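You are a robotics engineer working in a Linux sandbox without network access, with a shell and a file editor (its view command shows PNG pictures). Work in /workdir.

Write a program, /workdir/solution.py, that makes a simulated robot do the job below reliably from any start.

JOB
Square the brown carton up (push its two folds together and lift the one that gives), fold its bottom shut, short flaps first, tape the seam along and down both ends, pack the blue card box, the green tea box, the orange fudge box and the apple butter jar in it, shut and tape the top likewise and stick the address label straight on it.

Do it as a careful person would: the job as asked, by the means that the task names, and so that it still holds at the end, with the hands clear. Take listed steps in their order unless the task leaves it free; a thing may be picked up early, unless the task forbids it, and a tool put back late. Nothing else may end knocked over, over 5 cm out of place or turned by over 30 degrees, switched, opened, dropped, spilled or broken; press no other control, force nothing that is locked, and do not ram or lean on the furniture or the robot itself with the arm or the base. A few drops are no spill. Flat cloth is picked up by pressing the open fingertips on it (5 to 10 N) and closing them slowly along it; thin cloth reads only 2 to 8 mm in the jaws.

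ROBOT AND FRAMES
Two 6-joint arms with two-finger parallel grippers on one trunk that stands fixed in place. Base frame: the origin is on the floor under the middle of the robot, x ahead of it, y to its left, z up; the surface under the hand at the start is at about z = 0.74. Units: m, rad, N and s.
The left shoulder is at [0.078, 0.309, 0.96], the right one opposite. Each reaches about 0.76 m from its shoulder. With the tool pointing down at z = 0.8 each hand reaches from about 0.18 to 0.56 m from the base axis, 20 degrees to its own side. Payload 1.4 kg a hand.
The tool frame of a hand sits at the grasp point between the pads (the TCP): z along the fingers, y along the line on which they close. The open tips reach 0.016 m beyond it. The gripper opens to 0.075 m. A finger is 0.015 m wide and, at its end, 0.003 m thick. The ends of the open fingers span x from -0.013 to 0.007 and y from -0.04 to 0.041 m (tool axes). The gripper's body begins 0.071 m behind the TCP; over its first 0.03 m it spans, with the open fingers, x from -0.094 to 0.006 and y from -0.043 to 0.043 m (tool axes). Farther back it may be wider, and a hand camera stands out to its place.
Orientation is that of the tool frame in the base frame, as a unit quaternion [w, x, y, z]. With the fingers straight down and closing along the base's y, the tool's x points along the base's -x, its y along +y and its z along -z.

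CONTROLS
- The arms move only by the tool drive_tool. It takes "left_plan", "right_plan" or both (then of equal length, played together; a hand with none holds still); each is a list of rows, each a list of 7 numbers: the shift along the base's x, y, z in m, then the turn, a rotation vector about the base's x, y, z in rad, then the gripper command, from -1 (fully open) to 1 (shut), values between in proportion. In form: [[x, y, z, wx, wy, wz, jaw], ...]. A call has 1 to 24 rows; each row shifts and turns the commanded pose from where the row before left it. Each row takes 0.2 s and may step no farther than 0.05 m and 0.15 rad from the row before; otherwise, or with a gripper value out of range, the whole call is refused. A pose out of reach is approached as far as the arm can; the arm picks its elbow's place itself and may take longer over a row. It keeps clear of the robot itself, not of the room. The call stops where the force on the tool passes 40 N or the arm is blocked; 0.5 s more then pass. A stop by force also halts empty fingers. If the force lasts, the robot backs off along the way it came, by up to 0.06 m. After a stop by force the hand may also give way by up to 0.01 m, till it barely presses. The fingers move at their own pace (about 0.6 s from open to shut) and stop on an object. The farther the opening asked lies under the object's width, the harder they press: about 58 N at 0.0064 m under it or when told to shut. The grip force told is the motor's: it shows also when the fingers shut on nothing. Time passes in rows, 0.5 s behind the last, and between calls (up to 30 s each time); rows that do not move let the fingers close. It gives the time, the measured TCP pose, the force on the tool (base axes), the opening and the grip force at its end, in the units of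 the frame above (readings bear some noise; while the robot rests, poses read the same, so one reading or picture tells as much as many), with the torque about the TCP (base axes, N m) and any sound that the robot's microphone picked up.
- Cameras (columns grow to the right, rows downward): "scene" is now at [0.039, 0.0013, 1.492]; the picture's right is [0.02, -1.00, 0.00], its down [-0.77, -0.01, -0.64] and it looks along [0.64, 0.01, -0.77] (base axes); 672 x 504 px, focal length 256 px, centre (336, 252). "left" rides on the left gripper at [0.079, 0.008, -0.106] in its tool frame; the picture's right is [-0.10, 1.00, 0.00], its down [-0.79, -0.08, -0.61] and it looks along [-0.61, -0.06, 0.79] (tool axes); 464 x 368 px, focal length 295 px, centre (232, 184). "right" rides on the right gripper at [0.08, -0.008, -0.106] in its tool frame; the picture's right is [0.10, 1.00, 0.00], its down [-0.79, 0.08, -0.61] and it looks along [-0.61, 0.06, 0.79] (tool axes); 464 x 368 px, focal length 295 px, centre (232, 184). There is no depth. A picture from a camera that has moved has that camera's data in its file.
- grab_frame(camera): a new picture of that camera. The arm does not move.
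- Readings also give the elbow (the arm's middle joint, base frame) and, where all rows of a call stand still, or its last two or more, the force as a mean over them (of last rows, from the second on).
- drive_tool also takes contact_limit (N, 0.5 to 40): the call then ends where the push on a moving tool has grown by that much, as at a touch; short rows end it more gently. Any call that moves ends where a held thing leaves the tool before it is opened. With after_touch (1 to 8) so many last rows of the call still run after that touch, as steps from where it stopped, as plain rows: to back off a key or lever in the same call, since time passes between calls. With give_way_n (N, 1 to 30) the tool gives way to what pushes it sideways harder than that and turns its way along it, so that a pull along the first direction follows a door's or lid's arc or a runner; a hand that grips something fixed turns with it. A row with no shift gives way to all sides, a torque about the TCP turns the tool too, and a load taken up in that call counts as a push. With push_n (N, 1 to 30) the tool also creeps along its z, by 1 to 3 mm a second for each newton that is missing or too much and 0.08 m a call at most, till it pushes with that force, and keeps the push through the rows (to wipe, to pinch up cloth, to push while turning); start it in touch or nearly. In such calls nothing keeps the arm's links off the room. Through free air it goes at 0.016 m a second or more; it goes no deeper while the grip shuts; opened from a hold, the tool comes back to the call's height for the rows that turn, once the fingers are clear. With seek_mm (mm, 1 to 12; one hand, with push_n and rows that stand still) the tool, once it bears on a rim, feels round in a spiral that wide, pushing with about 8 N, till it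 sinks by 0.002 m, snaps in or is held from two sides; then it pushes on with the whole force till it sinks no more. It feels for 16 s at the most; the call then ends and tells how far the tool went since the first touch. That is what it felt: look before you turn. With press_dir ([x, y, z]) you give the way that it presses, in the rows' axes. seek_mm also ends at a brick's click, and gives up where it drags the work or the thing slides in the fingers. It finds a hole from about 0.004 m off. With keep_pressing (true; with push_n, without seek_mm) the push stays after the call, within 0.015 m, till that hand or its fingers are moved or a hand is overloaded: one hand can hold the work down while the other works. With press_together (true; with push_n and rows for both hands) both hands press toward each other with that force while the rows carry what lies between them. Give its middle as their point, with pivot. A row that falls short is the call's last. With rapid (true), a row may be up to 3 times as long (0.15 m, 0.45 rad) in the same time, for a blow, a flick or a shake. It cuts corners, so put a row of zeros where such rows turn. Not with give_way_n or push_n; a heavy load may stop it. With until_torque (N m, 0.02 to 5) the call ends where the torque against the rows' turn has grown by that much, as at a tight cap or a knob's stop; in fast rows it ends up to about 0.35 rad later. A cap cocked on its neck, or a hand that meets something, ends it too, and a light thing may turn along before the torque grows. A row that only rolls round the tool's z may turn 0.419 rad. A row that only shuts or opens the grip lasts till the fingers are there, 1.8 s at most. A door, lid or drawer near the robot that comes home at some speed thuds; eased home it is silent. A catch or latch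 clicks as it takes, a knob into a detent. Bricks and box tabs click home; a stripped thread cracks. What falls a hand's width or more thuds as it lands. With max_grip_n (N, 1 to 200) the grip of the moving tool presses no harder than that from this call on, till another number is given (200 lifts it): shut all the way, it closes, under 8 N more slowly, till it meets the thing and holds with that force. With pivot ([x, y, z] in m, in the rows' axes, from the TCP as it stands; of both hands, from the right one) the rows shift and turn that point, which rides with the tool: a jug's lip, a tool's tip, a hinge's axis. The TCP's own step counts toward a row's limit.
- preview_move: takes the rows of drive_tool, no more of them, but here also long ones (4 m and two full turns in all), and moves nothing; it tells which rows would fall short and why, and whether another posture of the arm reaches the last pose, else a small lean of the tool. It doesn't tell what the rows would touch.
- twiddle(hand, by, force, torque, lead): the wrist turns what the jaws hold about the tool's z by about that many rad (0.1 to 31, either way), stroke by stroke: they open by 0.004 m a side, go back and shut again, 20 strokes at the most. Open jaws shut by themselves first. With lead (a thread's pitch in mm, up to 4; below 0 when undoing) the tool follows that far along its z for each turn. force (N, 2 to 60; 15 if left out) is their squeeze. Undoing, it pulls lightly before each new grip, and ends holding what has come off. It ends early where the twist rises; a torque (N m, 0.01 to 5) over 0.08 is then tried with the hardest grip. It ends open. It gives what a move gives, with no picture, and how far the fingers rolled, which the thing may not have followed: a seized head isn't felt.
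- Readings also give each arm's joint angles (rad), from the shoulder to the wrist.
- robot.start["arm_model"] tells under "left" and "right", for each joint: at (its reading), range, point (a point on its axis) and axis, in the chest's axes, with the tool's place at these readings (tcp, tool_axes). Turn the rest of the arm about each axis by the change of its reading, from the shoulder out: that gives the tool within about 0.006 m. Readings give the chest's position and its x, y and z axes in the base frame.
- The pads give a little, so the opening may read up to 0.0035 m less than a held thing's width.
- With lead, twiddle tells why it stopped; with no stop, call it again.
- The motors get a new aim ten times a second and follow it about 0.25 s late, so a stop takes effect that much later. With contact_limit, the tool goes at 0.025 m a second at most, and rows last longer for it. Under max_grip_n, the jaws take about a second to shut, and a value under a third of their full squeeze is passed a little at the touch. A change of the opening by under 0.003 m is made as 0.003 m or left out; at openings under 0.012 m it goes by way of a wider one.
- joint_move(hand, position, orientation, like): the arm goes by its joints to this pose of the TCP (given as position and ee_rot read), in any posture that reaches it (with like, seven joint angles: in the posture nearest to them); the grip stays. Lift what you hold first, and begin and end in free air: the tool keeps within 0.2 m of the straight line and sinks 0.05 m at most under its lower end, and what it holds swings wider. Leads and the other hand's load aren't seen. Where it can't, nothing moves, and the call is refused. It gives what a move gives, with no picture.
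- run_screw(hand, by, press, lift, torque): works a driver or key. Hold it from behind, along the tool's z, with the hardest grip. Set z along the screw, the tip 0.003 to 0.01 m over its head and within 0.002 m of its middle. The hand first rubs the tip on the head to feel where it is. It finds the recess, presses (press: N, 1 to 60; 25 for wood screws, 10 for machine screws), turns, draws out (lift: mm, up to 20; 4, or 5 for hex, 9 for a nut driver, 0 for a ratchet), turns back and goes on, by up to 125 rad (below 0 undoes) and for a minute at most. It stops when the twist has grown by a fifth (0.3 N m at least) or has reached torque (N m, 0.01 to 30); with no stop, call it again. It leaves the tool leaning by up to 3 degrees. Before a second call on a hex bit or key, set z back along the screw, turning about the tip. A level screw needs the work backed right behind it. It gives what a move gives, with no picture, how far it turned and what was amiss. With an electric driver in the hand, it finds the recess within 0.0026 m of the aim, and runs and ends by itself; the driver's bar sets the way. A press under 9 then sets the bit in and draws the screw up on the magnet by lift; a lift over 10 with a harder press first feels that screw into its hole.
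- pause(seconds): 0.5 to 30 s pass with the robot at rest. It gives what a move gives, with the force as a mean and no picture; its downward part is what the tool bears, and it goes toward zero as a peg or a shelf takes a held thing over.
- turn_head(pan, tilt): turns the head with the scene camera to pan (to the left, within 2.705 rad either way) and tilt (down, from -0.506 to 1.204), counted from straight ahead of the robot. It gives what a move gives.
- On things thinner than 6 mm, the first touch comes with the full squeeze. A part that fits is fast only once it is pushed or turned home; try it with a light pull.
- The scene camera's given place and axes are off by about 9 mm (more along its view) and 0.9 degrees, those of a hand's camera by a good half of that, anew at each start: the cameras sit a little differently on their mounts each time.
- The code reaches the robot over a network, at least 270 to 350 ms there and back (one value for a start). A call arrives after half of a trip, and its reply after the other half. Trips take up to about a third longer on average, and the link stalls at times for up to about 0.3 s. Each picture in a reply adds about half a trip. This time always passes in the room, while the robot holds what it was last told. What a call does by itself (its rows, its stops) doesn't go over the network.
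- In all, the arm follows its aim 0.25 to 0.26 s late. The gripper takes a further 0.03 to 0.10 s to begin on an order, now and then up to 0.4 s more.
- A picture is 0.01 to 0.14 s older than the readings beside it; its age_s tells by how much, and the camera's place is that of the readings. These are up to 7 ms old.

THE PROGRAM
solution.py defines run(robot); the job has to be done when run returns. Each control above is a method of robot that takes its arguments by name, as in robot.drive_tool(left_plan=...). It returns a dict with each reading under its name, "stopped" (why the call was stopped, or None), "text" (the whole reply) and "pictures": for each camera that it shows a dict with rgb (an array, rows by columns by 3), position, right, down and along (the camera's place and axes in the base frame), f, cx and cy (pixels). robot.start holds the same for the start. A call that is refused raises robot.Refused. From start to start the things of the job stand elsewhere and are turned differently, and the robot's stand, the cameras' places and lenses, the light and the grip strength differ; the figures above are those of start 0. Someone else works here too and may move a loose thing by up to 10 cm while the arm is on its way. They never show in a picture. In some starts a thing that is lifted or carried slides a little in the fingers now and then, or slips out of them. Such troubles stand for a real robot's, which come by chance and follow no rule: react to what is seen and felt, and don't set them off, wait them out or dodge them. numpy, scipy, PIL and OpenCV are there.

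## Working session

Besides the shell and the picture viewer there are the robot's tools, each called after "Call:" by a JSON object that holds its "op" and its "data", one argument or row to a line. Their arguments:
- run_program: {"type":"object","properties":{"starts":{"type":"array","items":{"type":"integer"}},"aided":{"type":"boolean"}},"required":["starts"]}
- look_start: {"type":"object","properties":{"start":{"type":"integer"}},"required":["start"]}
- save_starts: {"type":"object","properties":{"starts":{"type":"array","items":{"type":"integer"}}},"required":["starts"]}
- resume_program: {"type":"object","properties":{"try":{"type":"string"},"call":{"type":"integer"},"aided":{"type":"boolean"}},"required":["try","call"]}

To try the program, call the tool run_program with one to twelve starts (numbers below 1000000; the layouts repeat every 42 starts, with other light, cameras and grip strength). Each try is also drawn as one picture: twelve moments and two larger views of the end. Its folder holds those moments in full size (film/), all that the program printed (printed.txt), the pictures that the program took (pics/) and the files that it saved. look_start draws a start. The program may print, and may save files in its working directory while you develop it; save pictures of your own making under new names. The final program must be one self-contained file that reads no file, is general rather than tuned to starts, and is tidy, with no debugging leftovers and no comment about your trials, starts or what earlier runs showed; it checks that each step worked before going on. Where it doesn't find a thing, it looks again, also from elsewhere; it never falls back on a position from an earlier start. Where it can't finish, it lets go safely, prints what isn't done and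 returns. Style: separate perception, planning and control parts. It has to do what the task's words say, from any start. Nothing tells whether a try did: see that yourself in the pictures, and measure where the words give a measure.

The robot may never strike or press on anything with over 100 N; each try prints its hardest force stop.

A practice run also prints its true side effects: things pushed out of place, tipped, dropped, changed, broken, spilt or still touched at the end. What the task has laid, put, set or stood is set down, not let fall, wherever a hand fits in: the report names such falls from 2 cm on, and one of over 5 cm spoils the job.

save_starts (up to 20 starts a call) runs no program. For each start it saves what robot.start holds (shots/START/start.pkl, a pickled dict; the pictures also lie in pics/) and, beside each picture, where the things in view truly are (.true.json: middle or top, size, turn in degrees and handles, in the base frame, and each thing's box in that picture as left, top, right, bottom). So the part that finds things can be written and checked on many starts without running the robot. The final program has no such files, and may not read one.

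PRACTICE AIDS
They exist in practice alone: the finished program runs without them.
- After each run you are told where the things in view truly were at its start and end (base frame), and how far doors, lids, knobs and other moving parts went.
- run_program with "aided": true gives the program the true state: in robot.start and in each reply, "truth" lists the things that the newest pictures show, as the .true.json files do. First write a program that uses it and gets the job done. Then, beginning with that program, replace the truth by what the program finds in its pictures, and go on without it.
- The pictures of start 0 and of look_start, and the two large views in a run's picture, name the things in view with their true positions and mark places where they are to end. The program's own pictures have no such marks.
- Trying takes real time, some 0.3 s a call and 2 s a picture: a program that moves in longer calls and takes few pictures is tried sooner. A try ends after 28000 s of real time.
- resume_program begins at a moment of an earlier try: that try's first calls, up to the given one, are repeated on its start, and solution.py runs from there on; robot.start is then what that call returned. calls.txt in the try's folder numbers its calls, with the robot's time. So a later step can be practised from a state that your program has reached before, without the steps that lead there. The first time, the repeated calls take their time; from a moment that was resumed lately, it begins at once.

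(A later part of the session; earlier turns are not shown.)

```bash
cd /workdir
cat > e_tmp.py <<'EOF'
from ed import *
sub('20',"(.085, 0, -.11, .022, 0),","(.08, 0, -.11, .018, 0),")
between('60',"def good_grasp(","def with_held(",'''def good_grasp(good, spin, lean, left=0.0, deepest=0.022):
    depth = min(good.size[2] - 0.004, deepest) - 0.03 * np.abs(sind(left)) * (good.size[2] < 0.03)
    turn = Rz(spin) @ tilted(lean, left)
    return Frame(vectors(0, 0, good.size[2] - depth) - turn @ TIP, turn)


''')
between('60',"# Where each good goes","def plan_labelling(",'''# The goods go into two stacks, which leave room for the right short flap to be bent inward.
# For each: how far beyond the seam its middle is, how much the hand leans, and what it lies on.
STOWAGE = {'blue card box': (0.04, 20, None), 'green tea box': (-0.032, 0, None),
           'orange fudge box': (-0.032, 0, 'green tea box'), 'apple butter jar': (0.042, 16, 'blue card box')}
PACKING_DEPTH = 0.014


def plan_stowing(good, carton, room):
    """The right hand, which fits the carton only lengthwise, enters at the middle and goes over to a wall."""
    across, lean, under = STOWAGE[good.name]
    floor = 0.008 + sum(below.size[2] for below in GOODS if below.name == under) + good.size[1] / 2 * sind(lean)
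    over = Carton.WALL + Carton.FLAP + 0.025 - floor
    grasp = good_grasp(good, np.zeros((1, 1)), 0, deepest=PACKING_DEPTH)

    def phase(gap, shares, rises):
        leans = lean * np.interp(rises, (0.07, over), (1, 0.4))
        frames = carton.frame.child(vectors(across * shares, 0.01, floor + rises), Ry(-leans) @ Rz(-90))
        return room, grasping(RIGHT, frames, grasp, gap, 0)
    return choose([0], phase(0, V(0.3, 0.4, 1, 1), V(over, 0.07, 0.03, 0)),
                  phase(good.size[1] + 0.01, V(1, 1, 0.4, 0.3) - V(0, 0.01, 0, 0) * lean, V(0, 0.025, 0.07, over)))


def plan_packing(good, carton, room):
    """Take a good from the table and stow it."""
    spin, = choices(range(0, 360, 30) if good.round else (0, 180))
    grasp, outside = good_grasp(good, spin, 0, deepest=PACKING_DEPTH), room.holding(*carton.boxes())
    plan = choose(0 * spin, (outside, grasping(RIGHT, good.frame, grasp, min(OPEN, good.size[1] + 0.024), 0.07, 0)),
                  (outside, grasping(RIGHT, good.frame, grasp, 0, 0.07)))
    return with_held(plan + plan_stowing(good, carton, room), good)


''')
EOF
python e_tmp.py; python build.py; cat > t_stow.py <<'EOF'
from core import *
np.set_printoptions(precision=0,suppress=True,linewidth=200)
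room=Room([],Table(.15,-.2,0).boxes())
for c in (Carton(.44,-.15,28,True,90,tail_shut=True),Carton(.48,-.1,40,True,90,tail_shut=True),Carton(.44,-.22,22,True,90,tail_shut=True)):
  for g in GOODS:
    p=plan_stowing(g,c,room); print(g.name[:6],'%.1f'%p.cost)
    for path in p:
        path=path[:1]+path.divided([3]*(len(path)-1)); q=path.joints()[0]; gap=max(path.gaps.max(),g.size[1]); ce,r=RIGHT.balls(q,gap)
        d=np.array([b.distance(ce)-r for b in c.boxes()]); print('   ',' '.join('%d(%d,%d)'%(1000*d[:,k].min(),*np.unravel_index(d[:,k].argmin(),d[:,k].shape)) for k in range(len(q))))
    print('    tcp',1000*c.frame.local(p.paths[0].tcp()[-1]))
print(len(HAND))
EOF
python t_stow.py | head -36
```

```text
blue c 0.0
    49(6,0) 35(6,0) 22(4,11) 6(4,27) 9(7,30) 2(7,30) 1(7,30) 1(7,30) 1(7,30) 1(7,30)
    1(7,30) 1(7,30) 1(7,30) 1(7,30) 2(7,30) 7(4,27) 2(4,27) 17(4,11) 30(6,0) 46(6,0)
    tcp [32. 10. 39.]
green  2.6
    62(4,1) 38(4,1) 26(4,7) 17(4,11) 6(4,27) 0(4,27) -6(4,27) -6(4,27) -6(4,27) -6(4,27)
    -11(4,27) -11(4,27) -11(4,27) -11(4,27) -4(4,27) 1(4,27) 12(4,11) 22(4,5) 33(4,1) 59(4,1)
    tcp [-32.  10.  48.]
orange 1.8
    57(4,1) 41(4,1) 32(4,5) 22(4,7) 15(4,11) 6(4,11) -2(4,27) -4(4,27) -4(4,27) -4(4,27)
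    -9(4,27) -9(4,27) -9(4,27) -9(4,27) 1(4,11) 10(4,11) 17(4,7) 28(4,5) 37(4,1) 54(4,1)
    tcp [-32.  10.  78.]
apple  0.7
    74(6,0) 52(6,0) 44(6,0) 24(4,11) 25(4,27) 28(6,6) 19(6,6) 17(7,30) 9(7,30) 4(7,30)
    4(7,30) 8(7,30) 14(7,30) 21(6,6) 18(4,27) 18(4,27) 19(4,11) 39(6,0) 48(6,0) 71(6,0)
    tcp [28. 10. 83.]
blue c 1.4
    49(6,0) 35(6,0) 22(4,11) 6(4,27) 9(7,30) 2(7,30) 1(7,30) 1(7,30) 1(7,30) 1(7,30)
    1(7,30) 1(7,30) 1(7,30) 1(7,30) 2(7,30) 7(4,27) 2(4,27) 17(4,11) 30(6,0) 46(6,0)
    tcp [32. 10. 39.]Traceback (most recent call last):
  File "/workdir/t_stow.py", line 6, in <module>
    p=plan_stowing(g,c,room); print(g.name[:6],'%.1f'%p.cost)
  File "/workdir/core.py", line 1529, in plan_stowing
    return choose([0], phase(0, V(0.3, 0.4, 1, 1), V(over, 0.07, 0.03, 0)),
                  phase(good.size[1] + 0.01, V(1, 1, 0.4, 0.3) - V(0, 0.01, 0, 0) * lean, V(0, 0.025, 0.07, over)))
  File "/workdir/core.py", line 1111, in choose
    raise Setback(f'the {arm.name} hand has no {"room" if order else "reach"} for the move')
core.Setback: the right hand has no reach for the move
```

```bash
cd /workdir && wc -l src/*.py && cat src/80_job.py
```

```text
   148 src/10_geometry.py
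   138 src/20_robot.py
   244 src/30_things.py
   376 src/40_perception.py
   235 src/50_planning.py
   434 src/60_scripts.py
   122 src/65_places.py
   185 src/70_control.py
    99 src/75_eye.py
   448 src/80_job.py
    70 src/hook.py
  2499 total
# ======================================================================================
# The job
# ======================================================================================

class Job:
    """The steps of the job. Each looks, acts and checks, and can be begun again after a setback."""

    TRIES = 3
    GOODS_GRIP, LABEL_GRIP = 12, 20

    def __init__(self, robot):
        self.driver = Driver(robot)
        self.eye = Eye(self.driver)
        self.scene = self.places = self.gun_home = None
        self.holding = False                    # whether the left hand holds the flaps down
        self.way_back = {}                      # for each hand, the path on which to put down what it holds

    def steps(self):
        return {'find the things': self.survey,
                'make room': self.make_room,
                'bring the carton within reach': self.drag,
                'square the carton': self.square,
                'stand it bottom up': lambda: self.stand(self.places.upturned),
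                'fold the bottom shut': lambda: self.fold(self.places.upturned),
                'tape the bottom': self.tape,
                'lay it on its side': self.tumble,
                'stand it upright': lambda: self.stand(self.places.upright),
                **{f'pack the {name}': lambda name=name: self.pack(name) for name in STOWAGE},
                'fold the top shut': lambda: self.fold(self.places.upright),
                'tape the top': self.tape,
                'stick the label on': self.label,
                'put the tape gun back': lambda: self.slide_gun(self.gun_home)}

    def run(self):
        names = list(self.steps())
        for name, step in self.steps().items():
            if not self.attempt(name, step):
                print('Not done: ' + '; '.join(names[names.index(name):]) + '.')
                return
        self.park()
        print('The carton is packed, taped and labelled.')

    def attempt(self, name, step):
        for _ in range(self.TRIES):
            try:
                step()
                return True
            except Setback as setback:
                print(f'Trying to {name}: {setback}.')
                self.recover()
        return False

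    def recover(self):
        """Put down what the hands hold, let go and get clear."""
        driver = self.driver
        if self.holding:
            self.holding, self.scene.carton = False, replace(self.scene.carton, **SPRUNG)
        for arm in (RIGHT, LEFT):
            for action in (lambda: driver.relax(arm), lambda: self.put_down(arm), lambda: driver.back_off(arm),
                           lambda: self.park(arm)):
                try:
                    action()
                except Setback as setback:
                    print(f'Getting the {arm.name} hand clear: {setback}.')

    def room(self, *without):
        return self.scene.room(*without) if self.scene else UNKNOWN_ROOM

    def park(self, *arms):
        for arm in arms or (RIGHT, LEFT):
            if np.abs(self.driver.joints(arm) - Arm.PARKED).max() > 0.15:
                self.driver.travel(posture(arm, Arm.PARKED), self.room())

    def go(self, *paths):
        for path in paths:
            self.driver.travel(path, self.room())

    def look(self, *shapes, **free):
        """Find the carton with the arms out of the way."""
        self.park()
        return self.eye.carton(shapes or [self.scene.carton], **free)

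    def survey(self):
        self.park()
        self.eye.calibrate()
        self.scene = self.eye.survey()
        self.places = choose_places(self.scene)

    # ---- Carrying ----

    def pick_up(self, thing, take, lift, width, force):
        """Take a thing that reads so wide in the jaws and lift it."""
        driver, arm = self.driver, take.arm
        self.go(take)
        self.eye.confirm(thing, arm if isinstance(thing, Good) else None)
        driver.follow(take, step=0.012, every=4, steer=[arm], guard=0.02)
        driver.settle(arm)
        self.way_back[arm] = lift[:1] + replace(take[-1:], gaps=0, held=lift.held), take[::-1]
        if abs(driver.grip(arm, 0, force) - width) > 0.008:
            raise Setback(f'the {thing.name} is not in the jaws')
        driver.relax(arm)
        if isinstance(thing, Gun):
            driver.load[arm] = Gun.WEIGHT, driver.pose(arm).local(thing.frame.place(Gun.CENTRE))
        driver.follow(lift)
        if abs(driver.gap(arm) - width) > 0.008:
            raise Setback(f'the {thing.name} has slipped')

    def put_down(self, arm, *paths, without=()):
        """Set down what a hand holds, at the end of the given way or else where it was taken."""
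        driver = self.driver
        if arm not in self.way_back:
            return
        lower, leave = paths or self.way_back[arm]
        if driver.gap(arm) > 0.01:
            if length(driver.where(arm, NIL) - lower.tcp()[-1]) > 0.03:
                driver.travel(lower, self.room(*without))
            driver.follow(lower.shifted(0.004 * UP), step=0.012, every=4, steer=[arm])
            driver.follow(replace(lower[-1:], pushes=downward(4)), step=0.004)
            driver.load[arm] = None
            driver.relax(arm)
        driver.load[arm] = None
        del self.way_back[arm]
        driver.grip(arm, leave.gaps[0])
        driver.follow(leave[1:].shifted(NIL, held=None), step=0.015)

    def move(self, good, target, plan):
        take, lift, lower, leave = plan
        self.pick_up(good, take, lift, good.size[1], self.GOODS_GRIP)
        self.put_down(take.arm, lower, leave, without=[good])
        self.scene.goods[good.name] = target
        self.park()
        self.scene.goods[good.name] = self.eye.thing(target)

    def slide_gun(self, target):
        driver, scene = self.driver, self.scene
        self.park()
        gun = scene.gun = self.eye.thing(scene.gun)
        if gun.apart(target) < 0.02 and abs(gun.yaw - target.yaw) < 6:
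            return
        take, slide, leave = plan_gun_slide(gun, target, self.room(gun))
        self.go(take)
        self.eye.confirm(gun)
        driver.follow(take, step=0.012, every=4, steer=[RIGHT], guard=0.02)
        driver.settle(RIGHT)
        if abs(driver.grip(RIGHT, 0) - Gun.HANDLE) > 0.008:
            driver.grip(RIGHT, GUN_GAP)
            raise Setback('the tape gun is not in the jaws')
        driver.follow(slide, step=0.012, every=6, steer=[RIGHT])
        driver.relax(RIGHT)
        driver.grip(RIGHT, GUN_GAP)
        driver.follow(leave[1:])
        scene.gun = target
        self.park()
        gun = scene.gun = self.eye.thing(target)
        if gun.apart(target) > 0.03 or abs(gun.yaw - target.yaw) > 12:
            raise Setback('the tape gun is not at its place')

    def make_room(self):
        scene = self.scene
        self.park()
        for name in sorted(scene.goods, key=lambda name: -scene.goods[name].y):
            if self.places.in_the_way(scene.goods[name]):
                good = scene.goods[name] = self.eye.thing(scene.goods[name])
                self.move(good, *plan_clearing(good, scene, self.places))
        self.gun_home = self.gun_home or scene.gun
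        self.park_gun()

    def park_gun(self):
        driver, scene = self.driver, self.scene
        for _ in range(4):
            self.park()
            gun = scene.gun = self.eye.thing(scene.gun)
            try:
                target = plan_gun_parking(scene, self.places)[0]
            except Setback:
                behind, pull = plan_gun_pull(gun, self.room(gun))
                self.go(behind)
                self.eye.confirm(gun)
                driver.follow(behind, step=0.012, every=4, steer=[RIGHT], guard=0.02)
                driver.follow(pull, step=0.008)
            else:
                return None if target is gun else self.slide_gun(target)
        raise Setback('the tape gun is out of reach')

    # ---- Erecting ----

    def drag(self):
        driver, target = self.driver, self.places.flat
        for _ in range(4):
            flat = self.look()
            if flat.apart(target) < 0.012 and abs(flat.yaw - target.yaw) < 4:
                return
            path, = plan_drag(flat, target, self.room(flat))
            self.go(path)
            self.eye.confirm(flat)
            driver.follow(path[:3], step=0.01)
            driver.follow(path[3:-2], step=0.01, every=5, press=[RIGHT])
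            driver.relax(RIGHT)
            driver.follow(path[-2:])
            self.scene.carton = target
        raise Setback('the carton does not slide to its place')

    def square(self):
        driver = self.driver
        flat = self.look(shear=4) if self.scene.carton.shear > 5 else self.look()
        land, nudge, pin, leave, meet, arc, back = plan_squaring(flat, self.room(flat))
        self.go(land, meet)
        self.eye.confirm(flat)
        driver.follow(land[:2], step=0.01, every=3, steer=[LEFT])
        driver.follow(land[2:], step=0.003)
        table = (driver.where(LEFT)[2] - TABLE_Z + 0.001) * UP
        driver.follow(nudge[:1].shifted(table))
        driver.settle(LEFT, within=0.001)
        driver.follow(nudge[1:].shifted(table), step=0.004, every=1, steer=[LEFT])
        driver.follow(pin.shifted(table - driver.error(LEFT) * (1, 1, 0)), step=0.004)
        ahead = flat.frame.along(0.008, 0, 0)
        driver.follow(meet[:3].shifted(ahead), step=0.01, every=3, steer=[RIGHT])
        driver.follow(meet[3:].shifted(ahead), step=0.003)
        across = flat.frame.along(0, 1, 0)
        felt = ahead - across * (driver.error(RIGHT) @ across - 0.002)
        driver.follow(arc[:6].shifted(felt), step=0.008)
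        self.eye.confirm(flat)
        driver.follow(arc[6:].shifted(felt), step=0.012)
        driver.pause(15)
        driver.follow(back.shifted(felt))
        driver.relax(LEFT)
        driver.follow(leave.shifted(table), step=0.01)
        self.scene.carton = replace(flat, shear=90)
        tube = self.look(*[replace(flat, shear=shear) for shear in (2, 45, 90)], shear=4)
        if not 83 < tube.shear < 98:
            raise Setback('the carton is not square')

    def stand(self, target):
        driver, tube = self.driver, self.look()
        enter, hook, pinch, carry, land, leave = by_either_hand(
            lambda arm: plan_raising(arm, tube, target, self.room(tube)))
        arm = enter.arm
        self.go(enter)
        self.eye.confirm(tube)
        driver.follow(enter, step=0.012, every=3, steer=[arm], guard=0.015)
        driver.follow(hook, step=0.015)
        driver.follow(pinch)
        driver.grip(arm, 0)
        driver.follow(carry, step=0.015, every=6, steer=[arm])
        driver.follow(land, step=0.008, every=5, steer=[arm])
        driver.relax(arm)
        driver.grip(arm, OPEN)
        driver.follow(leave, step=0.015)
        self.scene.carton = replace(target, shear=tube.shear)
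        if not self.look(self.scene.carton, tube, **({} if tube.tail_shut else dict(shear=2))).standing:
            raise Setback('the carton does not stand')

    def clamp(self, plan):
        """Take the carton by its ends through a plan's moves."""
        driver = self.driver
        clamps, moves, releases = (plan.paths[i::3] for i in range(3))
        self.go(*clamps)
        self.eye.confirm(self.scene.carton)
        driver.follow(*[path[:2] for path in clamps], step=0.015)
        driver.settle(*ARMS)
        driver.follow(*[path[2:] for path in clamps], step=0.006)
        driver.follow(*moves, step=0.008)
        driver.follow(*releases, step=0.01)

    def tumble(self):
        carton, target = self.look(), self.places.lying
        self.clamp(plan_tumble(carton, target, self.room(carton)))
        self.scene.carton = target
        if self.look(target, carton).standing:
            raise Setback('the carton has not gone over')

    # ---- Sealing ----

    def steady(self, target):
        """Hold the open carton at its place with the right hand; tell the way to let go of it."""
        driver, carton = self.driver, self.look()
        target = replace(carton, x=target.x, y=target.y, yaw=target.yaw)
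        take, slide, turn, leave = plan_steadying(carton, target, self.room(carton))
        self.go(take)
        self.eye.confirm(carton)
        driver.follow(take, step=0.012, every=3, steer=[RIGHT], guard=0.015)
        driver.settle(RIGHT)
        if not 0.001 < driver.grip(RIGHT, 0) < 0.007:
            raise Setback('the flap is not in the jaws')
        driver.follow(slide, step=0.01, every=6, steer=[RIGHT])
        driver.follow(turn, step=0.012, every=4, steer=[RIGHT])
        self.eye.carton([replace(target, shear=90, right=45)])
        return leave

    def push_flap(self, path, **options):
        """Fold a flap while the other hand takes up the push."""
        held = self.driver.key[other(path.arm)]
        brace = replace(held, pushes=held.pushes - path.pushes * (1, 1, 0))
        self.driver.follow(path, brace, step=0.014, every=1, guard=0.025, **options)
        self.driver.key[held.arm] = held

    def fold(self, place):
        """Fold the short flaps, then the long ones; the left hand is left holding them down."""
        let_go = self.steady(place)
        driver, scene, carton = self.driver, self.scene, self.scene.carton
        room = self.room(carton)
        left_in, left_fold, left_hold, right_in, right_fold, bend, right_out = plan_short_flaps(
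            carton, room, driver.here(RIGHT))
        near_in, near_fold, near_hold, near_out, far_in, far_fold, hold = plan_long_flaps(carton, room, left_hold)
        self.go(left_in)
        driver.follow(left_in, step=0.015)
        driver.settle(LEFT, within=0.002)
        self.push_flap(left_fold, steer=ARMS)
        driver.follow(left_hold, step=0.004, guard=0.03)
        scene.carton = replace(carton, left=90)
        driver.relax(RIGHT)
        driver.follow(let_go, step=0.008)
        self.go(right_in)
        driver.follow(right_in, step=0.015)
        driver.follow(right_fold, step=0.014, every=1, steer=[RIGHT], guard=0.025)
        driver.follow(bend, step=0.014, every=1, steer=[RIGHT])
        driver.settle(RIGHT, within=0.004, tries=3)
        driver.pause(8)
        driver.relax(RIGHT)
        driver.follow(right_out)
        scene.carton = replace(carton, left=90, right=90)
        self.go(near_in)
        self.eye.confirm(carton)
        driver.follow(near_in, step=0.015)
        self.push_flap(near_fold, steer=[RIGHT])
        driver.follow(near_hold, step=0.004)
        scene.carton = replace(scene.carton, near=90)
        driver.relax(LEFT)
        driver.follow(far_in, step=0.012, every=3, steer=[LEFT])
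        self.push_flap(far_fold, steer=[LEFT])
        driver.follow(hold, step=0.004, guard=0.02)
        self.holding, scene.carton = True, replace(scene.carton, far=90)
        driver.relax(RIGHT)
        driver.follow(near_out)

    def hold_flaps(self):
        """Get the gun ready and press the folded flaps down again."""
        scene = self.scene
        self.park()
        self.park_gun()
        carton = self.look(scene.carton, replace(scene.carton, **SHUT))
        hold, = plan_holding(carton, self.room(carton))
        self.go(hold)
        self.eye.confirm(carton)
        self.driver.follow(hold[:2], step=0.012)
        self.driver.settle(LEFT)
        self.driver.follow(hold[2:], step=0.004, every=3, steer=[LEFT], guard=0.03)
        self.holding, scene.carton = True, replace(carton, **SHUT)

    def tape(self):
        driver, scene = self.driver, self.scene
        if not self.holding:
            self.hold_flaps()
        self.park(RIGHT)
        view = self.eye.view()
        carton, gun = self.eye.carton([scene.carton], view), self.eye.thing(scene.gun, view)
        scene.gun = gun
        take, lift = plan_gun_lift(gun, self.room(gun))
        room = self.room(gun, carton)
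        showing = plan_taping(carton, GUN_GRASP, room).paths[0]
        self.pick_up(gun, take, lift, Gun.HANDLE, 200)
        driver.travel(showing, self.room(gun))
        self.roll_tape(plan_taping(carton, self.eye.gun_grasp(view), room))
        self.put_down(RIGHT, without=[gun])
        self.look()
        if not is_taped(self.eye.latest, scene.carton):
            raise Setback('the tape does not cover the seam')

    def roll_tape(self, plan):
        """Lay one strip. The roller feels for the first wall and the top, since the gun is long and the wrist soft."""
        driver = self.driver
        approach, touch, wall, corner, first, second, over, down, leave, press = plan

        def roll(path, **options):
            driver.follow(path, step=0.007, every=2, **{'press' if path.pushes.any() else 'steer': [RIGHT]}, **options)
        driver.follow(approach, step=0.012, every=3, steer=[RIGHT])
        self.eye.confirm(self.scene.carton)
        driver.follow(touch, every=1, press=[RIGHT])
        felt = driver.felt(RIGHT)
        driver.heard.clear()
        roll(wall.shifted(felt))
        driver.relax(RIGHT)
        begun = 'rip' in driver.heard
        roll(corner.shifted(felt))
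        roll(first.shifted(felt))
        self.holding = False
        driver.relax(LEFT)
        driver.back_off(LEFT)
        driver.travel(press, self.room(self.scene.gun))
        driver.follow(press, step=0.008)
        roll(second.shifted(felt))
        felt = felt + driver.felt(RIGHT)
        roll(over.shifted(felt))
        whole = 'snap' not in driver.heard
        driver.heard.clear()
        roll(down.shifted(felt), until='snap')
        driver.relax(RIGHT)
        driver.follow(leave, step=0.015)
        driver.relax(LEFT)
        driver.follow(press[:1])
        if not (begun and whole):
            raise Setback('the tape has not stuck all the way')

    # ---- Packing and labelling ----

    def pack(self, name):
        driver, scene = self.driver, self.scene
        carton = self.look()
        good = scene.goods[name] = self.eye.thing(scene.goods[name])
        try:
            plan = plan_packing(good, carton, self.room(good, carton))
        except Setback:
            self.move(good, *plan_passing(good, scene))
            good = scene.goods[name]
            plan = plan_packing(good, carton, self.room(good, carton))
        take, lift, way_in, way_out = plan
        self.pick_up(good, take, lift, good.size[1], self.GOODS_GRIP)
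        self.put_down(RIGHT, way_in, way_out, without=[good])
        del scene.goods[name]
        self.eye.confirm(carton, RIGHT)

    def label(self):
        driver, scene = self.driver, self.scene
        carton = self.look()
        feeder = scene.feeder = self.eye.thing(scene.feeder)
        take, draw, lay, leave, hold, rub, off = plan_labelling(feeder, carton, self.room(feeder, carton))
        self.go(take)
        self.eye.confirm(feeder, LEFT)
        driver.follow(take[:2])
        driver.settle(LEFT)
        driver.follow(take[2:], step=0.008, every=2, steer=[LEFT])
        driver.grip(LEFT, 0, self.LABEL_GRIP)
        driver.follow(draw, step=0.01)
        self.go(lay)
        self.eye.confirm(carton, LEFT)
        driver.follow(lay, step=0.008, every=2, steer=[LEFT])
        self.go(hold)
        driver.follow(hold, step=0.008)
        driver.grip(LEFT, leave.gaps[0])
        driver.follow(leave, step=0.01)
        driver.follow(rub, step=0.012, every=4, press=[RIGHT])
        driver.relax(RIGHT)
        driver.follow(off)
        self.look()


def run(robot):
    Job(robot).run()
```

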